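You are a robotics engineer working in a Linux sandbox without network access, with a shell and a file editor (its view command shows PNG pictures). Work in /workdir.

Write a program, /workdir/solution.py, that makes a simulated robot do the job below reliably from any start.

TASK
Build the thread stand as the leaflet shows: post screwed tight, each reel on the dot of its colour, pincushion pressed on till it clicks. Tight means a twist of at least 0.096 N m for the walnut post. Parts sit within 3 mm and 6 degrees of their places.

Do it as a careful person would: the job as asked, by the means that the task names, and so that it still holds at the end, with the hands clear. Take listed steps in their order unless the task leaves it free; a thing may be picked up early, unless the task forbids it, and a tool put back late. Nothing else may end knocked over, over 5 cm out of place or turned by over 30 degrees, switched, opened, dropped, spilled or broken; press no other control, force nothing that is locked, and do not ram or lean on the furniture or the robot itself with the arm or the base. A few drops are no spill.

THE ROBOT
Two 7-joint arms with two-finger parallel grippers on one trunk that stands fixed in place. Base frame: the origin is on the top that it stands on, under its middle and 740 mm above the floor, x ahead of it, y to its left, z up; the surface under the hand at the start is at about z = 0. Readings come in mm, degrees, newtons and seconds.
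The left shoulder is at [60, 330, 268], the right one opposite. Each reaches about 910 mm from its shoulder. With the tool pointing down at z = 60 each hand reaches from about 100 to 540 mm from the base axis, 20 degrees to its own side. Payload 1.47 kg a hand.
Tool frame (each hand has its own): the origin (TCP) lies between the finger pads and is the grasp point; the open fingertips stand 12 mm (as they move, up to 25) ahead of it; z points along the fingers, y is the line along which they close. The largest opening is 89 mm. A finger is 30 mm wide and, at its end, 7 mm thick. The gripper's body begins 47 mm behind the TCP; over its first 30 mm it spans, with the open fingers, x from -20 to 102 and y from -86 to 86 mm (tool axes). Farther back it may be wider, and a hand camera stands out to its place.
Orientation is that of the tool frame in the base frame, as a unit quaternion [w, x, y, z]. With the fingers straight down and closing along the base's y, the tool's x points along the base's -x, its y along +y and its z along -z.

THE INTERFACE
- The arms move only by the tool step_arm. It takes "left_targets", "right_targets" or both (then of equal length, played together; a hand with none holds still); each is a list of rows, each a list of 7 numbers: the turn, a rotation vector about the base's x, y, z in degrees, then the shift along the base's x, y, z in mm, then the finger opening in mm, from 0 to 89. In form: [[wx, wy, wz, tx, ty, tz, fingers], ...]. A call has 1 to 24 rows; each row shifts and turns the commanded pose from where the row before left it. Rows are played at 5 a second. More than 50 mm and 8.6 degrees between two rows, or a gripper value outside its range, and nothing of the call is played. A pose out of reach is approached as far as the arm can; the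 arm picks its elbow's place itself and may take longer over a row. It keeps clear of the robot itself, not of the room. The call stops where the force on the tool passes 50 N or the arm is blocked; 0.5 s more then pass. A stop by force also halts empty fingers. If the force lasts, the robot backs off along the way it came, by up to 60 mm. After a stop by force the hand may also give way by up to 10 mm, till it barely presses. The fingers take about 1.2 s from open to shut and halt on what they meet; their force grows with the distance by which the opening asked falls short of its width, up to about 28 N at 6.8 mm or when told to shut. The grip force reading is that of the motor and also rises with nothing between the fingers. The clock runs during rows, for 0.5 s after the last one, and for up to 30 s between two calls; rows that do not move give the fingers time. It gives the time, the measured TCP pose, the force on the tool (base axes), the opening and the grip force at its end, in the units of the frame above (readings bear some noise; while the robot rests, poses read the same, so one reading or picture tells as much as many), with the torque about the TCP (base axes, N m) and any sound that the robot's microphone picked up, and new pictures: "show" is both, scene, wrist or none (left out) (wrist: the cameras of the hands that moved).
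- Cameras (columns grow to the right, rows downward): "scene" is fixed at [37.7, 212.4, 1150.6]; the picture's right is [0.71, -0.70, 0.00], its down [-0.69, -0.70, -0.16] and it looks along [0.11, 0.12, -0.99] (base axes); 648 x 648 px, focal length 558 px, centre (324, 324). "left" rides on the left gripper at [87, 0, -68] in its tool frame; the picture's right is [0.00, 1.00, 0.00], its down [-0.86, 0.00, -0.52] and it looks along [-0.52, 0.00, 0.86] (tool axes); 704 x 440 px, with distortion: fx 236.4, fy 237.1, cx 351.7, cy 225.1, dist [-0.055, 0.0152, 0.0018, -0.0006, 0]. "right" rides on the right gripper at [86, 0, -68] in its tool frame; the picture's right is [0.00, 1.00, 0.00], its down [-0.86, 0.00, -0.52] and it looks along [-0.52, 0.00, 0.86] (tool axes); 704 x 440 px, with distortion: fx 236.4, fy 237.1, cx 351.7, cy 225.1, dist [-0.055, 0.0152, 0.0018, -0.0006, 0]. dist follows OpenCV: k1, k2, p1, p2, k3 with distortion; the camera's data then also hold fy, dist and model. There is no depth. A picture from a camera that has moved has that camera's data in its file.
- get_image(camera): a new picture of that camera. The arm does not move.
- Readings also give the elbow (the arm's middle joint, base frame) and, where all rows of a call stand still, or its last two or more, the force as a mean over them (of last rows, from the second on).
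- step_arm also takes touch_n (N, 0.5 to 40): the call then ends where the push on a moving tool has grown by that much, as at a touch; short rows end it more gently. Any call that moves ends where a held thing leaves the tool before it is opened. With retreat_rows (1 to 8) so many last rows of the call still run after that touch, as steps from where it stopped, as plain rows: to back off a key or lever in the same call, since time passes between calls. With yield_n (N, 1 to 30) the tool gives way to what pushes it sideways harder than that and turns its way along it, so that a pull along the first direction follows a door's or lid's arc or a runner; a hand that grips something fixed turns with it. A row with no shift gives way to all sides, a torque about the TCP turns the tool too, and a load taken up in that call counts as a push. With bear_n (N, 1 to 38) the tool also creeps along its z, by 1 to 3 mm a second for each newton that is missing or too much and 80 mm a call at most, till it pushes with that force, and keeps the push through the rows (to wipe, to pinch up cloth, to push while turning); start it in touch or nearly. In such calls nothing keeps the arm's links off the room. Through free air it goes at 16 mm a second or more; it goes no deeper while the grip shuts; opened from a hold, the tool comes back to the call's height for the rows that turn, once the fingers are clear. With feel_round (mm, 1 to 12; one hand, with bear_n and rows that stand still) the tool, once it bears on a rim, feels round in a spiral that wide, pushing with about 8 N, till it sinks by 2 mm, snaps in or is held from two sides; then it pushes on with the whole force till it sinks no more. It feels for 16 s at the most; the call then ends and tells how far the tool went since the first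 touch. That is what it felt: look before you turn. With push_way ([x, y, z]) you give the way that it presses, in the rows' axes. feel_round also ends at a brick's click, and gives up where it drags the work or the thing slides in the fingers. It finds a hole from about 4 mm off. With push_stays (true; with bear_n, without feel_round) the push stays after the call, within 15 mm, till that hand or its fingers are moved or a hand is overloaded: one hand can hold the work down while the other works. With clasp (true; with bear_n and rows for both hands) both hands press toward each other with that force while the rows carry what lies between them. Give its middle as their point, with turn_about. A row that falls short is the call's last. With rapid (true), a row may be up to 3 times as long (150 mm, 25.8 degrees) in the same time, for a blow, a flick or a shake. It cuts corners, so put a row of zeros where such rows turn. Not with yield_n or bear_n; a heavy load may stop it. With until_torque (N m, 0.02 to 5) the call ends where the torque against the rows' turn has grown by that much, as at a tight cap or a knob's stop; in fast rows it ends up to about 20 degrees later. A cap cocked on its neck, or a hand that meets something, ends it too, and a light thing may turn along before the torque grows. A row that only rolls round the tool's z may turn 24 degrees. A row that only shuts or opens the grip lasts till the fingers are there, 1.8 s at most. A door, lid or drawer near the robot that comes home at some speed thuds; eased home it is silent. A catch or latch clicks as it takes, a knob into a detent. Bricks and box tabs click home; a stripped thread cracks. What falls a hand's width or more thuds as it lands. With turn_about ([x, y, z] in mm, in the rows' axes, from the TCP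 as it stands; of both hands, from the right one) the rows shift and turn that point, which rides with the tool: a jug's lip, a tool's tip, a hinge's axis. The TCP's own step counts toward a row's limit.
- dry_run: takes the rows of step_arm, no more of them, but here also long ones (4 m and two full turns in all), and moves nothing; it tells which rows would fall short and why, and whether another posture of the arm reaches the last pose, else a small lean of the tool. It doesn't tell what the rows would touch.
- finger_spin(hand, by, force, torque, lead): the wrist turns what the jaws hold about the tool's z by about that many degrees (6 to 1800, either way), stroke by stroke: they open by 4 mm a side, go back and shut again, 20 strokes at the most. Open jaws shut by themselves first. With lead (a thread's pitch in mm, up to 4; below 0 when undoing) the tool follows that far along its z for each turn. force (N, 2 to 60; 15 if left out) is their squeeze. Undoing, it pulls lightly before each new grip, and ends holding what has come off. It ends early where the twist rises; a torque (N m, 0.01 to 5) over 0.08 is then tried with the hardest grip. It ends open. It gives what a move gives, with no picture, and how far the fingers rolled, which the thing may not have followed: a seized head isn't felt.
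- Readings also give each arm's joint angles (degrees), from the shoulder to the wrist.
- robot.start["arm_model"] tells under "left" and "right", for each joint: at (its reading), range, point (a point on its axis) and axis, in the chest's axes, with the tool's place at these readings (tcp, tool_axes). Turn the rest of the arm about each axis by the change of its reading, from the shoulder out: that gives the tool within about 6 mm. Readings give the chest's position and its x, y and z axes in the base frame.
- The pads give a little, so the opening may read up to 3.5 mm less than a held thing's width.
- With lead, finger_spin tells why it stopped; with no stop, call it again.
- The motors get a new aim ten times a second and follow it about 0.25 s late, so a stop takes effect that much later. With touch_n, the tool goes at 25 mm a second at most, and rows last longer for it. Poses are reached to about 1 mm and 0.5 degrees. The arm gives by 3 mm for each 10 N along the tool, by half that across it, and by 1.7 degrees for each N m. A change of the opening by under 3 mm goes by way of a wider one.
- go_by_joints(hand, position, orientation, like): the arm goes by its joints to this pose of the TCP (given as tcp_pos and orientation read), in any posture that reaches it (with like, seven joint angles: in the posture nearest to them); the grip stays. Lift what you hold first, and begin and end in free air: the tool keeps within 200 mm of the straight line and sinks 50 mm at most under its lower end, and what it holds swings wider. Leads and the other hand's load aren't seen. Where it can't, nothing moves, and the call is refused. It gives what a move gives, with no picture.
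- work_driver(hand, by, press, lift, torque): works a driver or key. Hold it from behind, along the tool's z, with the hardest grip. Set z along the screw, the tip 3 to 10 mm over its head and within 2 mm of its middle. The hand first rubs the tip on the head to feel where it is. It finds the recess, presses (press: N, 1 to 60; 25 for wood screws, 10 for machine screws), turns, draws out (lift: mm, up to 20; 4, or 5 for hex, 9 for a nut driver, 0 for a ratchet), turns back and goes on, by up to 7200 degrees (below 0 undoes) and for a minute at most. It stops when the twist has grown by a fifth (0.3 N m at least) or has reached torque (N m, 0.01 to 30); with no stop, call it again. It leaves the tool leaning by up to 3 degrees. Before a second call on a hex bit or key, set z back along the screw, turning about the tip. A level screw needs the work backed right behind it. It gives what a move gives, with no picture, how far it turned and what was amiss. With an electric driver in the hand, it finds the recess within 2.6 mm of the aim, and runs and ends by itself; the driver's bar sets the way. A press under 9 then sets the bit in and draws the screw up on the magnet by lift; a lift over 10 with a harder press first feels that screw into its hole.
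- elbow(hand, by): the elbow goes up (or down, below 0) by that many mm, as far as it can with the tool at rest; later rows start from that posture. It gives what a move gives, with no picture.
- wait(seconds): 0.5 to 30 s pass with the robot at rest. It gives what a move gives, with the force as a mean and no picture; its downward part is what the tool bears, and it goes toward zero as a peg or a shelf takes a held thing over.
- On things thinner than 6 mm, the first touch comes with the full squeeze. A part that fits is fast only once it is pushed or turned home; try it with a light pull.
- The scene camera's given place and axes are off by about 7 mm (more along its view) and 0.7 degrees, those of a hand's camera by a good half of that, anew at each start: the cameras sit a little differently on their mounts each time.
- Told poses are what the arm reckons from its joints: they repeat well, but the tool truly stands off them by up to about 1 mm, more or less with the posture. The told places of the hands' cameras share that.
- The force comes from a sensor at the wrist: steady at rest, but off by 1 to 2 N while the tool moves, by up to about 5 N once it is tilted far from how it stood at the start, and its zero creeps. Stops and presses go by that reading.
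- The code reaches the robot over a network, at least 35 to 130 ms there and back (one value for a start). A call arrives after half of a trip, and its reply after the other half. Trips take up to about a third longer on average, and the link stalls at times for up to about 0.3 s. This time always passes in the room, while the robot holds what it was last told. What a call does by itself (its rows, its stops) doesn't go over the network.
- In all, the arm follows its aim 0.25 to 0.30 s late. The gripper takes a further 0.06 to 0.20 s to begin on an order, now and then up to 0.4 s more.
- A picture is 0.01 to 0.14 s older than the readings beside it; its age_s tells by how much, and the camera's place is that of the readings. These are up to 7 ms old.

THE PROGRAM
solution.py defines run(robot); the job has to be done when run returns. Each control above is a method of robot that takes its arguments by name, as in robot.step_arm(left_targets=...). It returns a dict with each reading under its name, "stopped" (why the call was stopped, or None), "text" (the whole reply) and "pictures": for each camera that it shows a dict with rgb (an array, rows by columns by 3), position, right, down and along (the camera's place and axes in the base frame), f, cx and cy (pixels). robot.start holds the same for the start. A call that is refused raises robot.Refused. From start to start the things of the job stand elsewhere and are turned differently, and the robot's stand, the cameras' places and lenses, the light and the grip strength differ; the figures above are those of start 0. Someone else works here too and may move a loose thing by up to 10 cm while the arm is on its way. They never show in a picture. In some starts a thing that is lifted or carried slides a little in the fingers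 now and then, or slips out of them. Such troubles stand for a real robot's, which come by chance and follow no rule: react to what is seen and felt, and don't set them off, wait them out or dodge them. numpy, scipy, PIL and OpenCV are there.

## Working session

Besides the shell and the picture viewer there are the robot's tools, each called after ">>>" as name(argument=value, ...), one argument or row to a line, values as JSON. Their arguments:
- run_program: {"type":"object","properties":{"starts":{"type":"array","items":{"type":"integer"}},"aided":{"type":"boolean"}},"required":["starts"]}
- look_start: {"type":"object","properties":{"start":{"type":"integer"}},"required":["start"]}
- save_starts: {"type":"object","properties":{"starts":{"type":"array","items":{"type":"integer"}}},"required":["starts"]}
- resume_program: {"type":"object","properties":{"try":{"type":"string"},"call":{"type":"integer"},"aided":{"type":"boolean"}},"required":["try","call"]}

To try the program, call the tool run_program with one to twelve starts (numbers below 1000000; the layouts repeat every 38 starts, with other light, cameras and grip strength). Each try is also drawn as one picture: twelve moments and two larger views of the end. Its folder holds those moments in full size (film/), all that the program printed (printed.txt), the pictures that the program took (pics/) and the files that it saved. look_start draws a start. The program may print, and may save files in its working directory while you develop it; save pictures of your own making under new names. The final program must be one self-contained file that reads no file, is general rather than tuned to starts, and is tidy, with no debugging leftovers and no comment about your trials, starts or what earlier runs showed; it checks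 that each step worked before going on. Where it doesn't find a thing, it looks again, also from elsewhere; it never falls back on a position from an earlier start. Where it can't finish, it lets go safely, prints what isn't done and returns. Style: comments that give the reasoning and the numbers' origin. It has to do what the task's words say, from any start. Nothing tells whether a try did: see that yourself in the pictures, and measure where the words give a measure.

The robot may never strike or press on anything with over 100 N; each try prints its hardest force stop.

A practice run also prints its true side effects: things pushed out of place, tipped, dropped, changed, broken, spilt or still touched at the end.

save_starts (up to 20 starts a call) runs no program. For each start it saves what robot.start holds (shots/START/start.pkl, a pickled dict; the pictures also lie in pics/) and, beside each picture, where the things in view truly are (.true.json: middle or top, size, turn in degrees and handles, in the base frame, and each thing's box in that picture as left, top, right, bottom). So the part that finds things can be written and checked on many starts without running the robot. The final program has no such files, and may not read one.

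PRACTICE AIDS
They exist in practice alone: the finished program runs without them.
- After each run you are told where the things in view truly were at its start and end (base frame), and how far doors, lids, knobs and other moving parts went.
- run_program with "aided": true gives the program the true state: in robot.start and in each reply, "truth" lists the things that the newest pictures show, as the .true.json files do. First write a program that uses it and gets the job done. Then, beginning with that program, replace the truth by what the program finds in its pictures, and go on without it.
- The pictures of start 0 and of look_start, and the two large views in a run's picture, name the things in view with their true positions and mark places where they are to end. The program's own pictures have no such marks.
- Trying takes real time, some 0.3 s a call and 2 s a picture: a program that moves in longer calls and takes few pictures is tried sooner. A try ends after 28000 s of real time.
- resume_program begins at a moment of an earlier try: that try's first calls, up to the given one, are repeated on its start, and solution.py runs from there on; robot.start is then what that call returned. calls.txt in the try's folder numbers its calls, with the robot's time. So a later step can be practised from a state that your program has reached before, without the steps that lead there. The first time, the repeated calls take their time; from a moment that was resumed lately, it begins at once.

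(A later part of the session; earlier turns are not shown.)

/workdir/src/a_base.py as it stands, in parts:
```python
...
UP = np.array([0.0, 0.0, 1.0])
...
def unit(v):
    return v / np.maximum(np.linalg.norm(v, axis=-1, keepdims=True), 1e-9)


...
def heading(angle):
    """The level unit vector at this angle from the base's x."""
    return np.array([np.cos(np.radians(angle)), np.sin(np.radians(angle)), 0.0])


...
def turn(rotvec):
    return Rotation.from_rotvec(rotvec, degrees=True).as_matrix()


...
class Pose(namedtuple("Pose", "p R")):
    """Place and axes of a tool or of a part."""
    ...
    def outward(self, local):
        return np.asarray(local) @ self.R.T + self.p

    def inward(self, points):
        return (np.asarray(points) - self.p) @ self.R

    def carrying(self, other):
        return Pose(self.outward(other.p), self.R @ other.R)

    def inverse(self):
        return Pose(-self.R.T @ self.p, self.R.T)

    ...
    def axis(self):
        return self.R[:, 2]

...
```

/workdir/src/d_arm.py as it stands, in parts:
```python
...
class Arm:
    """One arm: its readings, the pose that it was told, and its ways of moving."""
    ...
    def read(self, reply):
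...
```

```bash
cd /workdir; ls -la --time-style=full-iso runs/ | tail -4; cut -c1-170 runs/*_start35/printed.txt
```

```text
drwxr-xr-x  4 agent agent 4096 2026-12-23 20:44:33.734081959 +0000 007_start16
drwxr-xr-x  4 agent agent 4096 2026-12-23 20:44:33.998081947 +0000 007_start28
drwxr-xr-x  4 agent agent 4096 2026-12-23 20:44:23.918082400 +0000 007_start35
drwxr-xr-x  4 agent agent 4096 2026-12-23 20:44:07.418083141 +0000 007_start5
right True 8.5 [  60. -730.  320.] -90 0 [-22. -30. -53. 116. -24.  83.  22.] elbow 537.0 564 roll 0 
   tidy 9.9 [-60. -17. -26. 118.  -8.  78.   7.] [18.8, -305.0, 561.9] 
left True 14.3 [225.  44. 315.] -60 28 [ 24. -60.  26. 152.  35.  61. -28.] elbow 455.0 485 roll 0 
   tidy 15.6 [ 46. -54.  11. 154.  14.  53. -11.] [-91.1, 472.8, 481.1] 
left True 18.1 [389. 301. 315.] -5 28 [  7. -54.  -2. 154.  -2.  51.   2.] elbow 484.1 484 roll 0 
left True 20.7 [272. 583. 315.] 50 28 [-30. -56. -15. 154. -20.  54.  16.] elbow 476.1 484 roll 0 
left True 23.4 [-26. 649. 315.] 105 28 [-67. -61. -26. 152. -36.  62.  30.] elbow 452.2 485 roll 0 
   tidy 24.6 [-87. -55. -13. 154. -18.  54.  15.] [38.1, 120.1, 477.9] 
left True 26.7 [-170.  658.  320.] 125 0 [-89. -18. -31. 118. -10.  78.   9.] elbow 559.9 564 roll 0 
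right True 28.5 [  89. -659.  315.] -85 28 [-66. -55. -14. 154. -19.  54.  15.] elbow 476.9 485 roll 0 
right True 31.0 [ 330. -519.  315.] -35 28 [-31. -54.  -3. 154.  -4.  51.   4.] elbow 484.2 484 roll 0 
right True 33.3 [ 385. -273.  315.] 10 28 [  0. -54.   8. 154.  10.  52.  -8.] elbow 482.1 485 roll 0 
right True 35.8 [225. -44. 315.] 60 28 [ 34. -57.  19. 153.  26.  56. -20.] elbow 469.0 485 roll -1 
right True 39.3 [ 620. -180.  315.] 15 40 [ -4.  -5.  18. 125.   5.  20.  -3.] elbow 564.0 564 roll 0 
right True 45.9 [  60. -730.  320.] -90 0 [-55. -18. -30. 117.  -9.  78.   8.] elbow 561.0 565 roll 0 
left True 55.5 [492. -50. 220.] 209 0 [  11.   25.   38.   91.  -16.   70. -100.] elbow 517.0 524 roll -110 
left True 59.4 [492. -50. 220.] -41 0 [24. 22. 21. 91. -8. 69.  5.] elbow 521.0 523 roll 0 
left True 63.3 [492. -50. 220.] 69 0 [ 36.  21.   6.  91.  -2.  68. 111.] elbow 523.0 523 roll 110 
left True 65.8 [492. -50. 130.] 19 0 [30. 26. 13. 99. -7. 56. 64.] elbow 508.1 509 roll 60 
left True 69.9 [492. -50. 130.] 259 0 [ 12.  30.  34.  99. -20.  58. -47.] elbow 500.2 509 roll -60 
  no way left [  66. -212.   97.] 211 0
  no way left [  66. -212.   97.] -29 0
  no way left [  66. -212.   97.] 241 0
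  no way left [  66. -212.   97.] -59 0
  no way left [  66. -212.   97.] 181 0
  no way left [  66. -212.   97.] 1 0
  no way left [  66. -212.   97.] -89 0
  no way left [  49. -222.   94.] 211 -15
  no way left [  83. -222.   94.] -29 -15
  no way left [  83. -202.   94.] 211 15
  no way left [  49. -202.   94.] -29 15
  no way left [  66. -212.   97.] 151 0
  no way left [  66. -212.   97.] 31 0
  no way left [  56. -229.   94.] 241 -15
left True 74.3 [132. -29.  97.] 221 0 [ 23. -12.  57. 148.  16.  40. -72.] elbow 560.1 565 roll -60 
left True 78.4 [132. -29.  97.] -19 0 [  2. -29.  78. 146.  40.  48.  30.] elbow 529.9 565 roll 60 
   tidy 79.8 [ 34. -10.  46. 148.  11.  39.  52.] [28.1, 306.0, 563.1] 
left True 84.6 [ 163. -102.  125.] 223 0 [ 46.   4.  30. 131.  -3.  46. -58.] elbow 557.0 557 roll -60 
left True 88.7 [ 163. -102.  125.] -17 0 [ 50.   4.  27. 131.  -2.  46.  62.] elbow 557.2 557 roll 60 
left True 93.0 [652.  45. 119.] -86 0 [ 17.  44.  12.  72. -10.  65. -56.] elbow 443.0 445 roll -60 
left True 97.0 [652.  45. 119.] 34 0 [32. 44. -9. 72.  7. 64. 57.] elbow 444.0 445 roll 60 
left True 100.5 [785.  26. 102.] -23 30 [21. 54.  2. 69. -3. 27.  2.] elbow 399.1 399 roll 0 
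left True 112.6 [-170.  658.  320.] 125 0 [-65. -26. -49. 117. -20.  81.  17.] elbow 547.1 564 roll 0 
right True 119.6 [492. -50. 220.] -77 0 [  7.  10.  28. 107.  -5.  64. 114.] elbow 548.9 549 roll -110 
right True 123.5 [492. -50. 220.] 33 0 [ -5.  12.  41. 107.  -9.  64.   6.] elbow 546.9 549 roll 0 
right True 127.4 [492. -50. 220.] 143 0 [ -18.   15.   56.  107.  -14.   65. -100.] elbow 544.2 550 roll 110 
right True 129.9 [492. -50. 130.] 93 0 [ -8.  20.  44. 115. -17.  52. -48.] elbow 530.1 538 roll 60 
right True 134.0 [492. -50. 130.] -27 0 [ 10.  16.  24. 115.  -8.  50.  66.] elbow 535.9 538 roll -60 
right True 137.3 [841. -90. 175.] -14 45 [ 18.  55.   6.  59. -50.  37.  67.] elbow 394.1 388 roll -30 
right True 140.0 [ 850. -124.  175.] 46 45 [-19.  69.  58.  60. -36.  33. -27.] elbow 346.2 388 roll 30 
   tidy 141.6 [ -4.  57.  25.  61.  15.  30. -52.] [332.0, -324.0, 389.1] 
right True 145.7 [342.  -2. 117.] -11 0 [ 50.   2.  -0. 134.   0.  44.  60.] elbow 559.1 558 roll -60 
right True 149.8 [342.  -2. 117.] 109 0 [ 45.   2.   4. 134.  -0.  43. -60.] elbow 559.1 559 roll 60 
right True 154.1 [269.   3. 117.] -2 0 [ 44.  -5.  14. 142.   1.  43.  59.] elbow 564.0 564 roll -60 
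right True 158.2 [269.   3. 117.] 118 0 [ 48.  -5.  10. 142.   1.  42. -61.] elbow 564.0 564 roll 60 
right True 162.3 [109. 123. 117.] 24 0 [ 56.   7.  28. 129.  -5.  45.  64.] elbow 553.0 553 roll -60 
right True 166.4 [109. 123. 117.] 144 0 [ 46.   8.  38. 129.  -7.  45. -55.] elbow 552.0 553 roll 60 
right True 175.2 [  60. -730.  320.] -90 0 [-40. -22. -41. 117. -14.  80.  13.] elbow 555.1 565 roll 0 
```

```bash
cd /workdir
python3 -c "
from PIL import Image
import pickle
D=pickle.load(open('runs/007_start16/data.pkl','rb'))
V=[v for v in D['views'] if v['tag']=='survey']
im=Image.new('RGB',(704*2,440*3))
for i,v in enumerate([V[k] for k in (0,1,2,3,6,7)]): im.paste(Image.fromarray(v['pic']['rgb']),((i%2)*704,(i//2)*440))
im.save('/tmp/a.png')
import cv2,numpy as np
def proj(p,X):
    R=np.array([p['right'],p['down'],p['along']]); c=R@(np.array(X)-p['position']); return cv2.projectPoints(c[None],np.zeros(3),np.zeros(3),np.array([[p['f'],0,p['cx']],[0,p['fy'],p['cy']],[0,0,1]]),p['dist'])[0].ravel()
tiles=[]
for s in (16,28,35,5):
    D=pickle.load(open(f'runs/007_start{s}/data.pkl','rb'))
    for v in D['views']:
        if v['tag'].startswith('close') and (('thimble' in v['tag']) or 'cush' in v['tag'] or v['target']['tilt']>0):
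            u,w=proj(v['pic'],v['target']['centre']); r=70 if 'tier' in v['tag'] else 45 if 'thimble' not in v['tag'] else 30
            tiles.append(Image.fromarray(v['pic']['rgb']).crop((int(u-r),int(w-r),int(u+r),int(w+r))).rotate(180).resize((220,220),Image.BICUBIC))
im=Image.new('RGB',(220*7,220*((len(tiles)+6)//7)))
for i,t in enumerate(tiles): im.paste(t,((i%7)*220,(i//7)*220))
im.save('/tmp/b.png')
"
```

```text
(no output)
```

View /tmp/a.png

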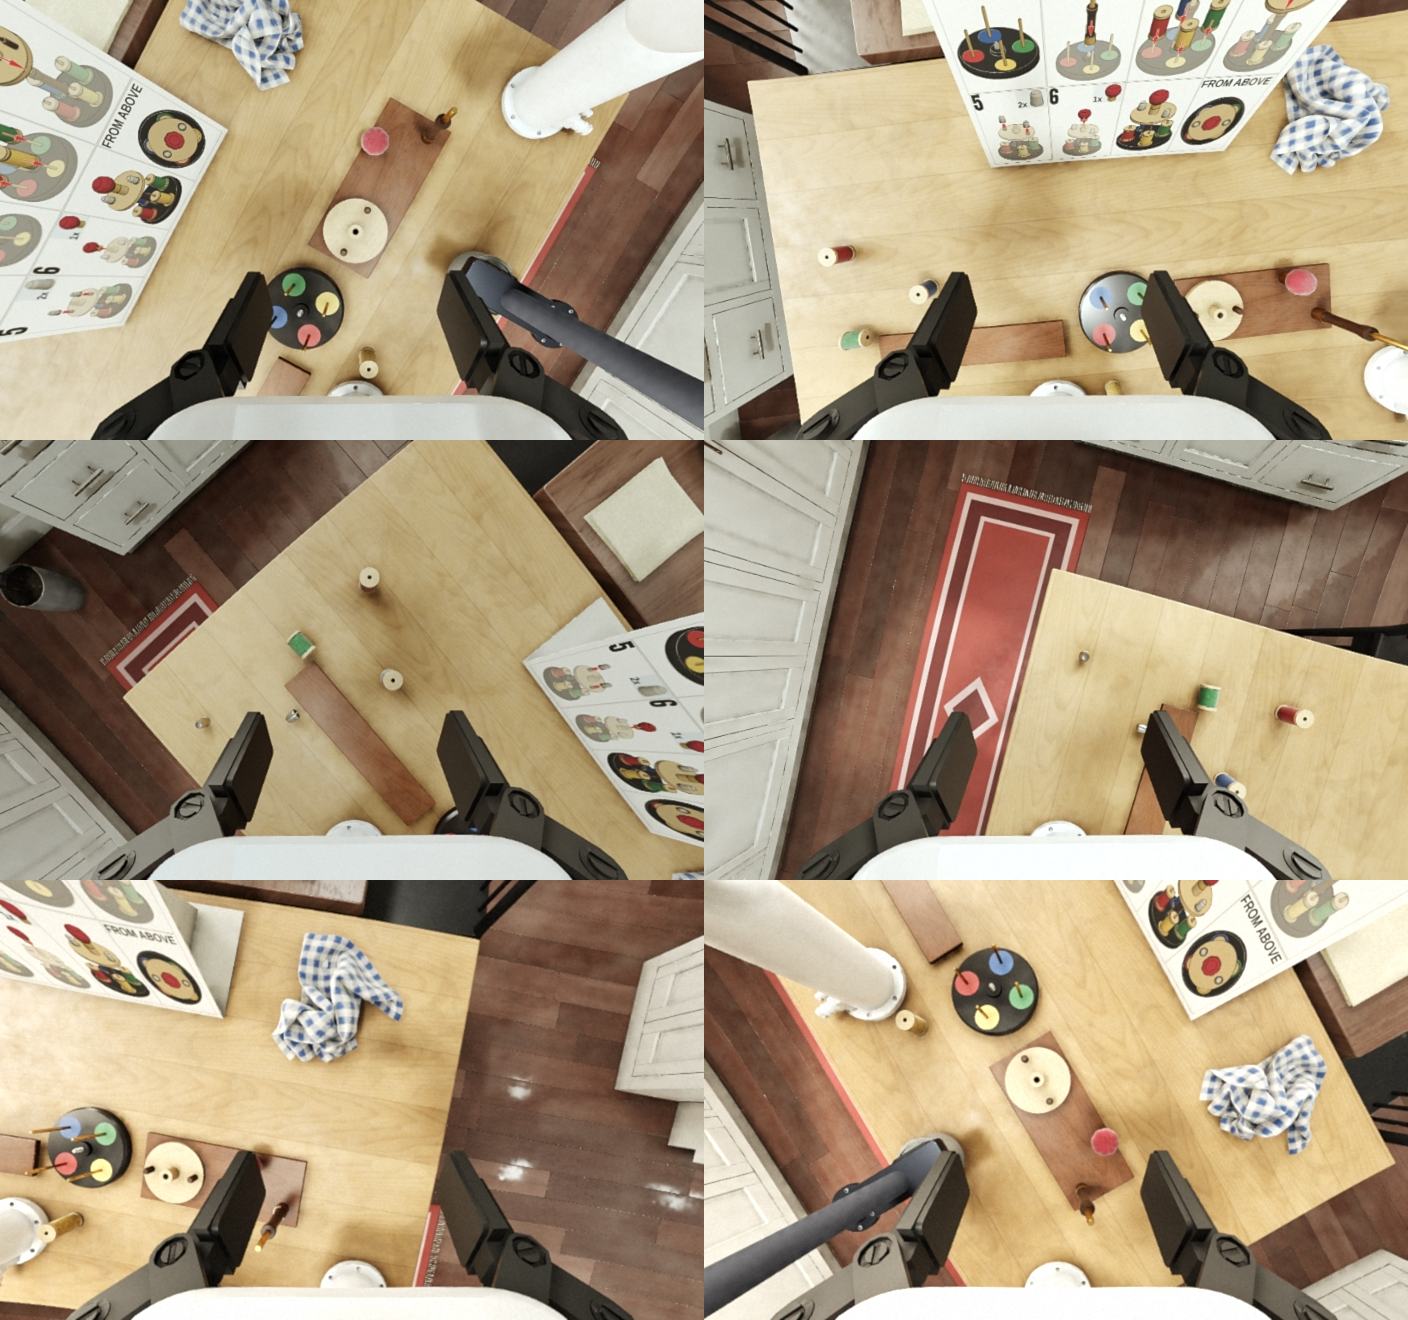

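View /tmp/b.png

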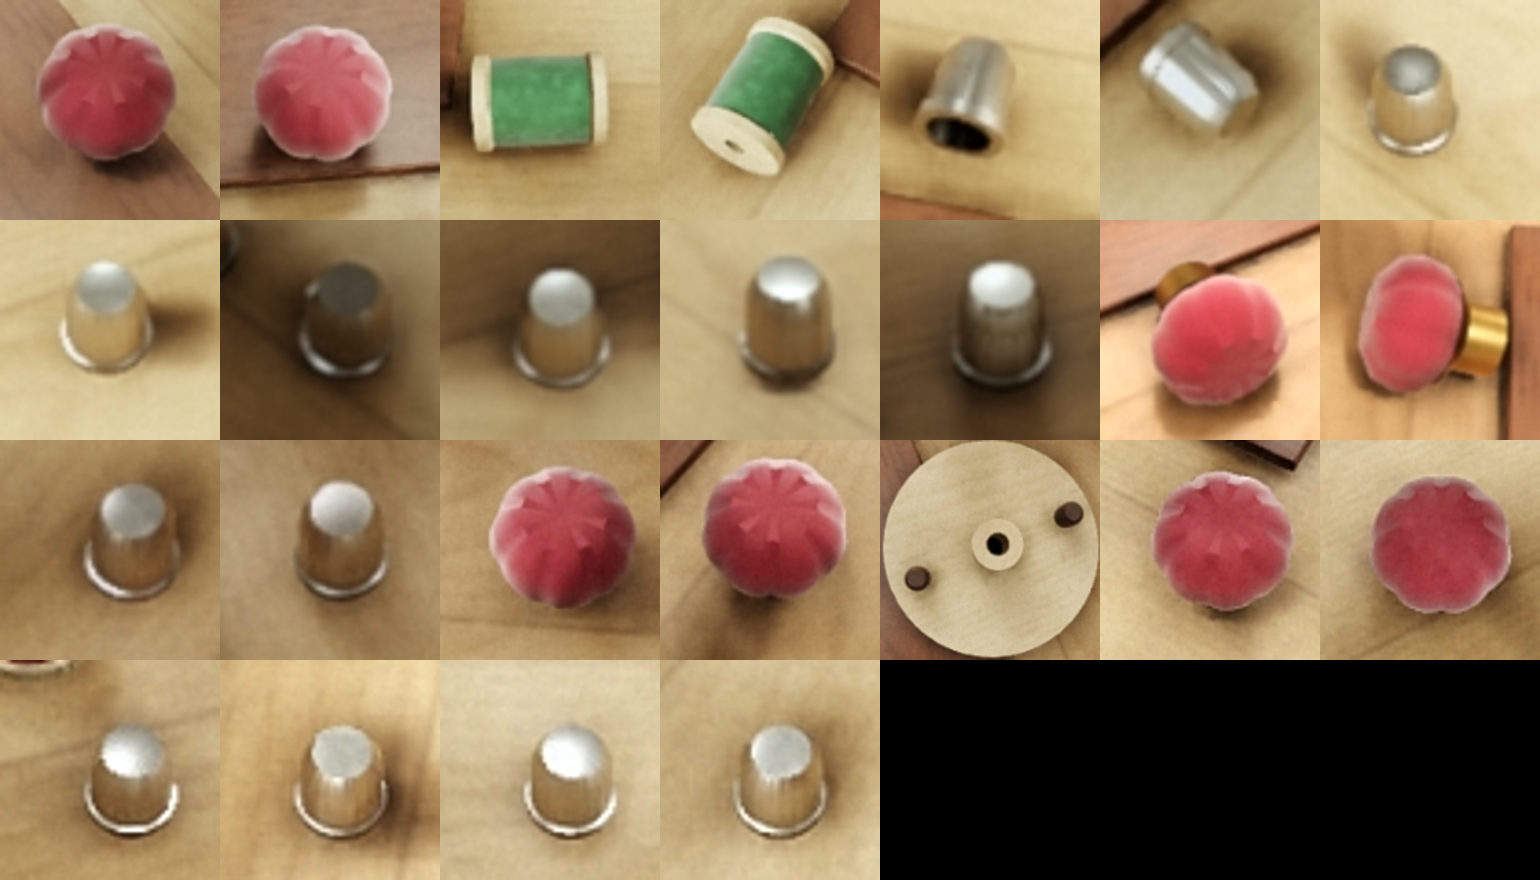

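```bash
cd /workdir; cat > src/b_shapes.py <<'EOF'

# ---------------------------------------------------------------- the parts and the hand

class Lathe:
    """A turned solid. Its profile runs from the bottom up as (radius, height) pairs; a third
    entry marks a ring where the surface or its colour breaks, so that it always shows."""

    def __init__(self, profile, at=(0.0, 0.0)):
        self.r, self.z = np.array([q[:2] for q in profile], float).T
        self.marked = [len(q) > 2 for q in profile]
        self.at = np.array([*at, 0.0])

    def holds(self, points, inset):
        p = points - self.at
        limit = np.interp(p[..., 2], self.z, self.r) - inset
        return ((p[..., 2] > self.z[0] + inset) & (p[..., 2] < self.z[-1] - inset)
                & (np.hypot(p[..., 0], p[..., 1]) < limit))

    def outline(self, eye, spacing):
        """Points and directions of the rings and flanks that show as edges from `eye`."""
        eye = eye - self.at
        reach, toward = np.hypot(eye[0], eye[1]), np.arctan2(eye[1], eye[0])
        r, z = np.r_[0, self.r, 0], np.r_[self.z[0], self.z, self.z[-1]]
        dr, dz = np.diff(r), np.diff(z)
        points, ways = [], []
        for k in range(1, len(r) - 1):
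            count = max(10, int(2 * np.pi * r[k] / spacing))
            phi = (np.arange(count) + 0.5) * 2 * np.pi / count
            below, above = [(reach * np.cos(phi) - r[k]) * dz[j] > (eye[2] - z[k]) * dr[j] for j in (k - 1, k)]
            phi = toward + phi[(below | above) if self.marked[k - 1] else (below ^ above)]
            points.append(np.c_[r[k] * np.cos(phi), r[k] * np.sin(phi), 0 * phi + z[k]])
            ways.append(np.c_[-np.sin(phi), np.cos(phi), 0 * phi])
            if dz[k] < 1.5:
                continue
            graze = (r[k] + dr[k] / dz[k] * (eye[2] - z[k])) / max(reach, 1e-6)
            if abs(graze) < 0.97:
                count = max(1, int(dz[k] * np.hypot(reach, 1) / np.linalg.norm(eye) / spacing + 0.5))
                share = (np.arange(count)[:, None] + 0.5) / count
                for phi in toward + np.arccos(graze) * np.array([-1, 1]):
                    out = np.array([np.cos(phi), np.sin(phi), 0])
                    points.append(r[k] * out + z[k] * UP + share * (dr[k] * out + dz[k] * UP))
                    ways.append(np.tile(unit(dr[k] * out + dz[k] * UP), (count, 1)))
        return np.vstack(points) + self.at, np.vstack(ways)

    def skin(self):
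        """Points all over the surface, about 5 mm apart."""
        heights = np.unique(np.r_[self.z, np.arange(self.z[0], self.z[-1], 5)])
        rings = [(np.interp(z, self.z, self.r), z) for z in heights]
        rings += [(r, self.z[-1]) for r in np.arange(0.1, self.r[-1], 6)]
        return self.at + np.array([r * heading(a) + z * UP for r, z in rings
                                   for a in np.linspace(0, 360, int(r * 1.3) + 3)[1:]])


class Bore:
    """The mouth of a hole in a flat face; `facing` is +1 on a top and -1 on an underside."""

    def __init__(self, radius, z, facing):
        self.radius, self.z, self.facing = radius, z, facing

    def outline(self, eye, spacing):
        count = max(14, int(2 * np.pi * self.radius / spacing)) if (eye[2] - self.z) * self.facing > 15 else 0
        phi = np.arange(count) * 2 * np.pi / max(count, 1)
        return (np.c_[self.radius * np.cos(phi), self.radius * np.sin(phi), 0 * phi + self.z],
                np.c_[-np.sin(phi), np.cos(phi), 0 * phi])


class Shape:
    """A part's form. Its origin is the middle of its underside, and its z is its axis."""

    def __init__(self, solids, bores=()):
        self.solids, self.bores = solids, list(bores)
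        self.skin = np.vstack([solid.skin() for solid in solids])
        self.height = max(solid.z[-1] for solid in solids)
        self.radius = max(solid.r.max() for solid in solids)

    def covers(self, points, eye):
        """Which of the points this shape hides from the eye (all in the shape's frame)."""
        steps = np.cumsum(np.linspace(1.0, 3.0, 70))[:, None]
        along = points[:, None] + steps * unit(eye - points)[:, None]
        return np.any([solid.holds(along, 0.3).any(axis=1) for solid in self.solids], axis=0)

    def outline(self, eye, spacing):
        points, ways = map(np.vstack, zip(*[q.outline(eye, spacing) for q in self.solids + self.bores]))
        shown = ~self.covers(points, eye)
        return points[shown], ways[shown]


EDGE = "edge"
FOOT_TOP, PEG_CIRCLE, PEG_TOP, DOT_RADIUS = 14.0, 47.0, 66.0, 21.0
# The dots' bearings in the foot's frame, whose x runs from blue to green as in the leaflet's
# view from above. The thimbles stand on that x too.
DOTS = {"green": 45.0, "blue": 135.0, "red": 225.0, "yellow": 315.0}
PEGS = {colour: PEG_CIRCLE * heading(angle) for colour, angle in DOTS.items()}
STUB_CIRCLE, TIER_TOP, STUB_TOP = 38.0, 7.0, 20.0

FOOT = Shape([Lathe([(76, 0), (76, 11), (73, FOOT_TOP)]), Lathe([(13, FOOT_TOP), (13, 22)]),
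              Lathe([(4, 22), (4, 34)])]
             + [Lathe([(DOT_RADIUS, FOOT_TOP), (DOT_RADIUS, FOOT_TOP + 0.2, EDGE)], at[:2]) for at in PEGS.values()]
             + [Lathe([(2.8, FOOT_TOP), (2.8, PEG_TOP)], at[:2]) for at in PEGS.values()])
POST = Shape([Lathe([(12, 0), (12, 12, EDGE), (9.5, 12.1), (9, 64), (12, 72), (12, 80, EDGE), (4.5, 80.1), (4.5, 112, EDGE)])])
REEL = Shape([Lathe([(16, 0), (16, 4, EDGE), (14.5, 4.1, EDGE), (14.5, 37.9, EDGE), (16, 38, EDGE), (16, 42, EDGE)])],
             [Bore(3.8, 42, 1), Bore(3.8, 0, -1)])
TIER = Shape([Lathe([(56, 0), (56, TIER_TOP, EDGE)]), Lathe([(12, TIER_TOP, EDGE), (12, 25, EDGE)])]
             + [Lathe([(5.5, TIER_TOP, EDGE), (5.5, STUB_TOP - 2), (4, STUB_TOP)], (x, 0)) for x in (-STUB_CIRCLE, STUB_CIRCLE)],
             [Bore(5.2, 25, 1)])
THIMBLE = Shape([Lathe([(9.5, 0), (9.5, 2), (8.6, 2.5, EDGE), (7.4, 18.5), (5.6, 21.3, EDGE), (1, 22)])], [Bore(6.8, 0, -1)])
CUSHION = Shape([Lathe([(11, 0), (11, 14), (15, 15.5), (20, 20), (22.5, 26), (22.5, 32), (20, 38), (15, 42), (7, 44)])])


def hand_boxes(opening):
    """The hand as boxes (low corner, high corner) in the tool's frame. The fingers swing on
    links of 55 mm, which takes their tips from 12 to 25 mm ahead of the TCP as they shut."""
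    half = opening / 2
    tip = fingertip(opening)
    finger = [((-15, half, tip - 22), (15, half + 7.5, tip)),
              ((-15, half, tip - 48), (15, half + 14, tip - 22)),
              ((-17, half + 4, tip - 68), (17, half + 30, tip - 42)),
              ((-20, 0, -77), (20, 0.65 * half + 57, -47))]
    mirrored = [((lo[0], -hi[1], lo[2]), (hi[0], -lo[1], hi[2])) for lo, hi in finger]
    body = [((-38, -55, -150), (38, 55, -77)), ((-48, -48, -300), (48, 48, -150))]
    camera = [((70, -16, -92), (104, 16, -52)), ((30, -10, -135), (85, 10, -85))]
    return np.array(finger + mirrored + body + camera, float)


def fingertip(opening):
    return np.sqrt(55 ** 2 - (opening / 2 - 9) ** 2) - 30

EOF
cat > src/c_view.py <<'EOF'

# ---------------------------------------------------------------- pictures

def sample(image, pixels):
    """The image's values at these (column, row) places, interpolated; 0 outside."""
    flat = np.asarray(pixels, np.float32).reshape(-1, 2)
    padded = np.pad(flat, ((0, -len(flat) % 1024 + 1024), (0, 0))).reshape(-1, 1024, 2)
    values = cv2.remap(image, padded, None, cv2.INTER_LINEAR).reshape(-1, *image.shape[2:])
    return values[:len(flat)].reshape(*np.shape(pixels)[:-1], *image.shape[2:])


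class View:
    """A picture of a hand's camera, with all that is needed to measure in it."""

    def __init__(self, picture, arm):
        self.arm, self.tool, self.opening = arm, arm.pose, arm.width
        self.rgb = picture["rgb"]
        axes = np.column_stack([picture[name] for name in ("right", "down", "along")])
        self.given = Pose(np.array(picture["position"], float), Rotation.from_matrix(axes).as_matrix())
        self.focal = np.array([picture["f"], picture.get("fy", picture["f"])])
        self.centre = np.array([picture["cx"], picture["cy"]])
        self.dist = np.array(picture.get("dist", np.zeros(5)), float)
        self.covering = []      # (shape, pose) of the known things that may hide others
        self.kept = {}

    @property
    def camera(self):
        return self.given.carrying(self.arm.lens)

    def pixels(self, local):
        """Projects points of the camera's frame; those outside its field land far off."""
        k1, k2, p1, p2, k3 = self.dist
        depth = np.maximum(local[..., 2], 1e-3)
        x, y = np.clip(local[..., 0] / depth, -2.5, 2.5), np.clip(local[..., 1] / depth, -2.5, 2.5)
        r2 = x * x + y * y
        radial = 1 + r2 * (k1 + r2 * (k2 + r2 * k3))
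        bent = np.stack([x * radial + 2 * p1 * x * y + p2 * (r2 + 2 * x * x),
                         y * radial + 2 * p2 * x * y + p1 * (r2 + 2 * y * y)], axis=-1)
        return bent * self.focal + self.centre

    def project(self, points):
        return self.pixels(self.camera.inward(points))

    def rays(self, pixels):
        """Directions, in the base frame, of the rays through these pixels."""
        matrix = np.array([[self.focal[0], 0, self.centre[0]], [0, self.focal[1], self.centre[1]], [0, 0, 1]])
        flat = cv2.undistortPoints(np.reshape(pixels, (-1, 1, 2)).astype(float), matrix, self.dist)[:, 0]
        return unit(np.c_[flat, np.ones(len(flat))] @ self.camera.R.T)

    def behind_hand(self, points, margin):
        """Which points the hand's own fingers and body hide, taken `margin` mm fatter."""
        eye = self.tool.inward(self.camera.p)
        boxes = hand_boxes(self.opening)[:9]
        way = self.tool.inward(points)[:, None] - eye + 1e-9
        one, other = (boxes[:, 0] - margin - eye) / way, (boxes[:, 1] + margin - eye) / way
        enters, leaves = np.minimum(one, other).max(axis=2), np.maximum(one, other).min(axis=2)
        return ((enters < leaves) & (enters > 0) & (enters < 1)).any(axis=1)

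    def inside(self, pixels, border=4):
        size = np.array(self.rgb.shape[1::-1])
        return ((pixels > border) & (pixels < size - 1 - border)).all(axis=-1)

    def remember(self, key, make):
        if key not in self.kept:
            self.kept[key] = make()
        return self.kept[key]

    @property
    def clear(self):
        """1 where the picture shows the room and not the hand."""
        def make():
            rows, columns = np.mgrid[2:self.rgb.shape[0]:4, 2:self.rgb.shape[1]:4]
            far = self.camera.p + 400 * self.rays(np.stack([columns, rows], axis=-1))
            hidden = self.behind_hand(far, 2.5).reshape(rows.shape)
            return cv2.resize((~hidden).astype(np.uint8), self.rgb.shape[1::-1], interpolation=cv2.INTER_NEAREST)
        return self.remember("clear", make)

    def shows(self, points):
        pixels = self.project(points)
        return self.inside(pixels) & (sample(self.clear, pixels) > 0)

    @property
    def tones(self):
        """Lightness, redness and blueness as logarithms of ratios, so that exposure and colour
        cast only add a constant; the table's own tone is taken off, which removes that."""
        def make():
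            red, green, blue = np.moveaxis(np.log(self.rgb.astype(np.float32) + 12), -1, 0)
            tones = np.dstack([(red + green + blue) / 3, red - green, blue - (red + green) / 2])
            some = cv2.resize(tones, None, fx=0.125, fy=0.125, interpolation=cv2.INTER_AREA).reshape(-1, 3)
            # Under any light the table is the commonest bright thing of a yellowish hue.
            wood = some[(some[:, 2] < -0.15) & (some[:, 1] < -0.6 * some[:, 2]) & (some[:, 1] > -0.05)
                        & (some[:, 0] > np.log(70))]
            return tones - np.median(wood if len(wood) > 50 else some, axis=0)
        return self.remember("tones", make)

    def grain(self, level):
        """How the edges run, at 1 / 2**level of the size: twice the gradient's angle as a vector
        whose length goes to 1 on a clear edge of any contrast."""
        def make():
            tones = self.tones * np.float32([1, 2.5, 2])
            for _ in range(level):
                tones = cv2.pyrDown(tones)
            gx, gy = cv2.Scharr(tones, -1, 1, 0) / 32, cv2.Scharr(tones, -1, 0, 1) / 32
            xx, yy, xy = (gx * gx).sum(-1), (gy * gy).sum(-1), (gx * gy).sum(-1)
            field = np.dstack([xx - yy, 2 * xy]) / (xx + yy + 0.05 ** 2)[..., None]
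            return cv2.GaussianBlur(field, (0, 0), 0.6)
        return self.remember(("grain", level), make)

    def trace(self, shape, seen, spacing=3.0):
        """The shape's edges that show, when it has the pose `seen` in the camera's frame: their
        points in the shape's frame, their pixels and their normals. Spacing is in pixels."""
        distance = np.linalg.norm(seen.outward([0, 0, shape.height / 2]))
        points, ways = shape.outline(seen.inverse().p, spacing * distance / self.focal[0])
        local = seen.outward(points)
        pixels = self.pixels(local)
        world = self.camera.outward(local)
        shown = self.inside(pixels) & ~self.behind_hand(world, 1.0)
        for other, pose in self.covering:
            if other is not shape or np.linalg.norm(pose.p - self.camera.outward(seen.p)) > 12:
                shown &= ~other.covers(pose.inward(world), pose.inward(self.camera.p))
        along = unit(self.pixels(seen.outward(points + 0.2 * ways)) - pixels)
        return points[shown], pixels[shown], np.c_[-along[:, 1], along[:, 0]][shown]

    def edges_near(self, pixels, normals, reach):
        """For each pixel, how far along its normal the nearest clear edge lies, and its weight."""
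        image = self.remember("colours", lambda: cv2.GaussianBlur(self.rgb.astype(np.float32), (0, 0), 0.6))
        steps = np.arange(-reach - 1.5, reach + 1.6, 0.5)
        across = pixels[:, None] + steps[:, None] * normals[:, None]
        aside = np.c_[-normals[:, 1], normals[:, 0]][:, None]
        colours = sum(sample(image, across + k * aside) for k in (-1, 0, 1)) / 3
        change = (colours[:, 2:] - colours[:, :-2]) / (colours.mean(axis=(1, 2), keepdims=True) + 25)
        grey = change.mean(axis=2, keepdims=True)
        slope = np.sqrt(grey[..., 0] ** 2 + 4 * ((change - grey) ** 2).sum(axis=2))
        before, here, after = slope[:, :-2], slope[:, 1:-1], slope[:, 2:]
        offsets = steps[2:-2] + 0.25 * (after - before) / np.maximum(2 * here - before - after, 1e-6)
        merit = np.where((here >= before) & (here > after), here / (1 + (steps[2:-2] / reach) ** 2), 0)
        best = (np.arange(len(pixels)), merit.argmax(axis=1))
        strength = np.where(merit[best] > 0, here[best], 0)
        return np.where(strength > 0, offsets[best], 0), strength ** 2 / (strength ** 2 + 0.05 ** 2)


def fit(views, shape, seen_by, spreads, reaches=(4, 2.5, 1.5, 1.5)):
    """Moves a shape until its outline lies on the edges in the views. seen_by(x, view) is its
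    pose in a view's camera frame for the unknowns x, which start at 0 and are expected within
    `spreads`. Returns x and the share of the outline that found an edge within a pixel."""
    spreads = np.array(spreads, float)
    x, support = np.zeros(len(spreads)), 0.0
    for reach in reaches:
        marks = []
        for view in views:
            points, pixels, normals = view.trace(shape, seen_by(x, view))
            if len(points) >= 8:
                offsets, weights = view.edges_near(pixels, normals, reach)
                marks.append((view, points, pixels + offsets[:, None] * normals, normals, weights))
        if not marks:
            return x, 0.0

        def gaps(x):
            return np.concatenate([((view.pixels(seen_by(x, view).outward(points)) - found) * normals).sum(axis=1)
                                   for view, points, found, normals, _ in marks])

        weights = np.concatenate([mark[4] for mark in marks])
        for _ in range(4):
            gap = gaps(x)
            slopes = np.column_stack([(gaps(x + 0.01 * one) - gap) / 0.01 for one in np.eye(len(x))])
            # Edges are good to about half a pixel, but neighbours err together: hence the low trust.
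            trust = weights / (1 + (gap / (0.35 * reach)) ** 2)
            x = x - np.linalg.solve(slopes.T @ (trust[:, None] * slopes) + np.diag(spreads ** -2),
                                    slopes.T @ (trust * gap) + x / spreads ** 2)
        support = float(np.mean(weights * (np.abs(gaps(x)) < 1.0)))
    return x, support

EOF
cat > dev/h.py <<'EOF'
import sys,pickle,glob,types,os
sys.path.insert(0,'/workdir')
src=''.join(open(f).read() for f in sorted(glob.glob('/workdir/src/*.py')))
exec(compile(src,'src','exec'),globals())
from PIL import Image
np.set_printoptions(precision=2,suppress=True,linewidth=170)
def fake_arm(side):
    a=Arm.__new__(Arm); a.side=side; a.lens=Pose(np.zeros(3),np.eye(3)); a.shoulder=np.array([60,330 if side=='left' else -330,268.]); a.load=None; return a
def load(path):
    D=pickle.load(open(path,'rb')); arms={s:fake_arm(s) for s in('left','right')}; V=[]
    for v in D['views']:
        a=arms[v['side']]; a.pose=Pose(v['p'],v['R']); a.width=v['w']; w=View(v['pic'],a); w.tag=v['tag']; w.target=v.get('target'); V.append(w)
    return V,arms,D['things']
def crop(view,shape,pose,r=None,size=300,draw=True):
    seen=view.camera.inverse().carrying(pose); c=view.pixels(seen.outward([0,0,shape.height/2]))
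    if r is None: r=1.25*max(shape.radius,shape.height/2)*236/seen.outward([0,0,shape.height/2])[2]+4
    k=size/(2*r); M=np.array([[k,0,size/2-k*c[0]],[0,k,size/2-k*c[1]]])
    im=cv2.warpAffine(view.rgb,M,(size,size),flags=cv2.INTER_CUBIC)
    if draw:
        _,px,n=view.trace(shape,seen,2.0)
        for q in px@M[:,:2].T+M[:,2]: cv2.circle(im,(int(q[0]*16),int(q[1]*16)),16,(0,255,255),-1,cv2.LINE_AA,4)
    return im[::-1,::-1]
def sheet(tiles,n,path='/tmp/a.png'):
    h,w=tiles[0].shape[:2]; im=np.zeros((h*((len(tiles)+n-1)//n),w*n,3),np.uint8)
    for i,t in enumerate(tiles): im[(i//n)*h:(i//n+1)*h,(i%n)*w:(i%n+1)*w]=t
    Image.fromarray(im).save(path)
def truth_pose(t):
    return Pose(np.array([*t['centre'][:2],t['foot_top_z'][0]],float),turn([0,0,t['yaw']]))
EOF
cat > dev/t1.py <<'EOF'
from h import *
tiles=[]; L={}
for s in (16,28,35,5):
    V,arms,things=load(f'/workdir/runs/007_start{s}/data.pkl')
    F=truth_pose([t for t in things if 'foot' in t['name']][0])
    for side,a in arms.items():
        vs=[v for v in V if v.tag=='cal' and v.arm is a]
        def parts(x): return Pose(x[:3],turn(x[3:6])),Pose(F.p+x[6:9],turn([0,0,x[9]])@F.R)
        def seen(x,v):
            l,f=parts(x); return v.given.carrying(l).inverse().carrying(f)
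        x,sup=fit(vs,FOOT,seen,[6,6,6,1,1,1,3,3,.05,3],(12,8,5,3,2,1.5,1.5))
        print(s,side,len(vs),x,round(sup,2)); a.lens,f=parts(x); L[s,side]=x[:6]
        if s==35: tiles+=[crop(v,FOOT,f,size=450) for v in vs[2:4]]
pickle.dump(L,open('/tmp/lens.pkl','wb'))
v=[v for v in V if v.tag=='survey'][1]; m=v.rgb.copy(); m[v.clear==0]=m[v.clear==0]//2+np.uint8([0,90,0]); tiles.append(cv2.resize(m,(450,450)))
sheet(tiles,3)
EOF
cd dev; time python3 t1.py
```

```text
16 left 5 [-1.52 -1.65 -8.06  0.28  0.11 -0.12  0.07 -1.86 -0.    0.58] 0.65
16 right 4 [ 0.98 -0.01 -3.83  0.1  -0.1  -0.14  0.64 -0.18 -0.    0.4 ] 0.63
28 left 5 [ 2.67 -1.97  1.4  -0.01  0.23 -0.05 -1.52  0.96 -0.    0.43] 0.63
28 right 5 [ 1.06  0.11  1.69  0.18 -0.   -0.04 -1.47 -0.15  0.   -0.24] 0.64
35 left 5 [ 2.67 -2.14  0.83  0.19  0.5   0.08  0.6  -1.82  0.   -0.63] 0.67
35 right 5 [ 2.69  0.48  4.32 -0.11  0.27 -0.08  0.85  0.08  0.   -0.88] 0.67
5 left 0 [0. 0. 0. 0. 0. 0. 0. 0. 0. 0.] 0.0
5 right 5 [ 3.29  1.68 -4.99  0.19  0.18 -0.26  0.37 -0.02 -0.    0.29] 0.7
real	0m5.731s
user	0m5.438s
sys	0m0.226s
```

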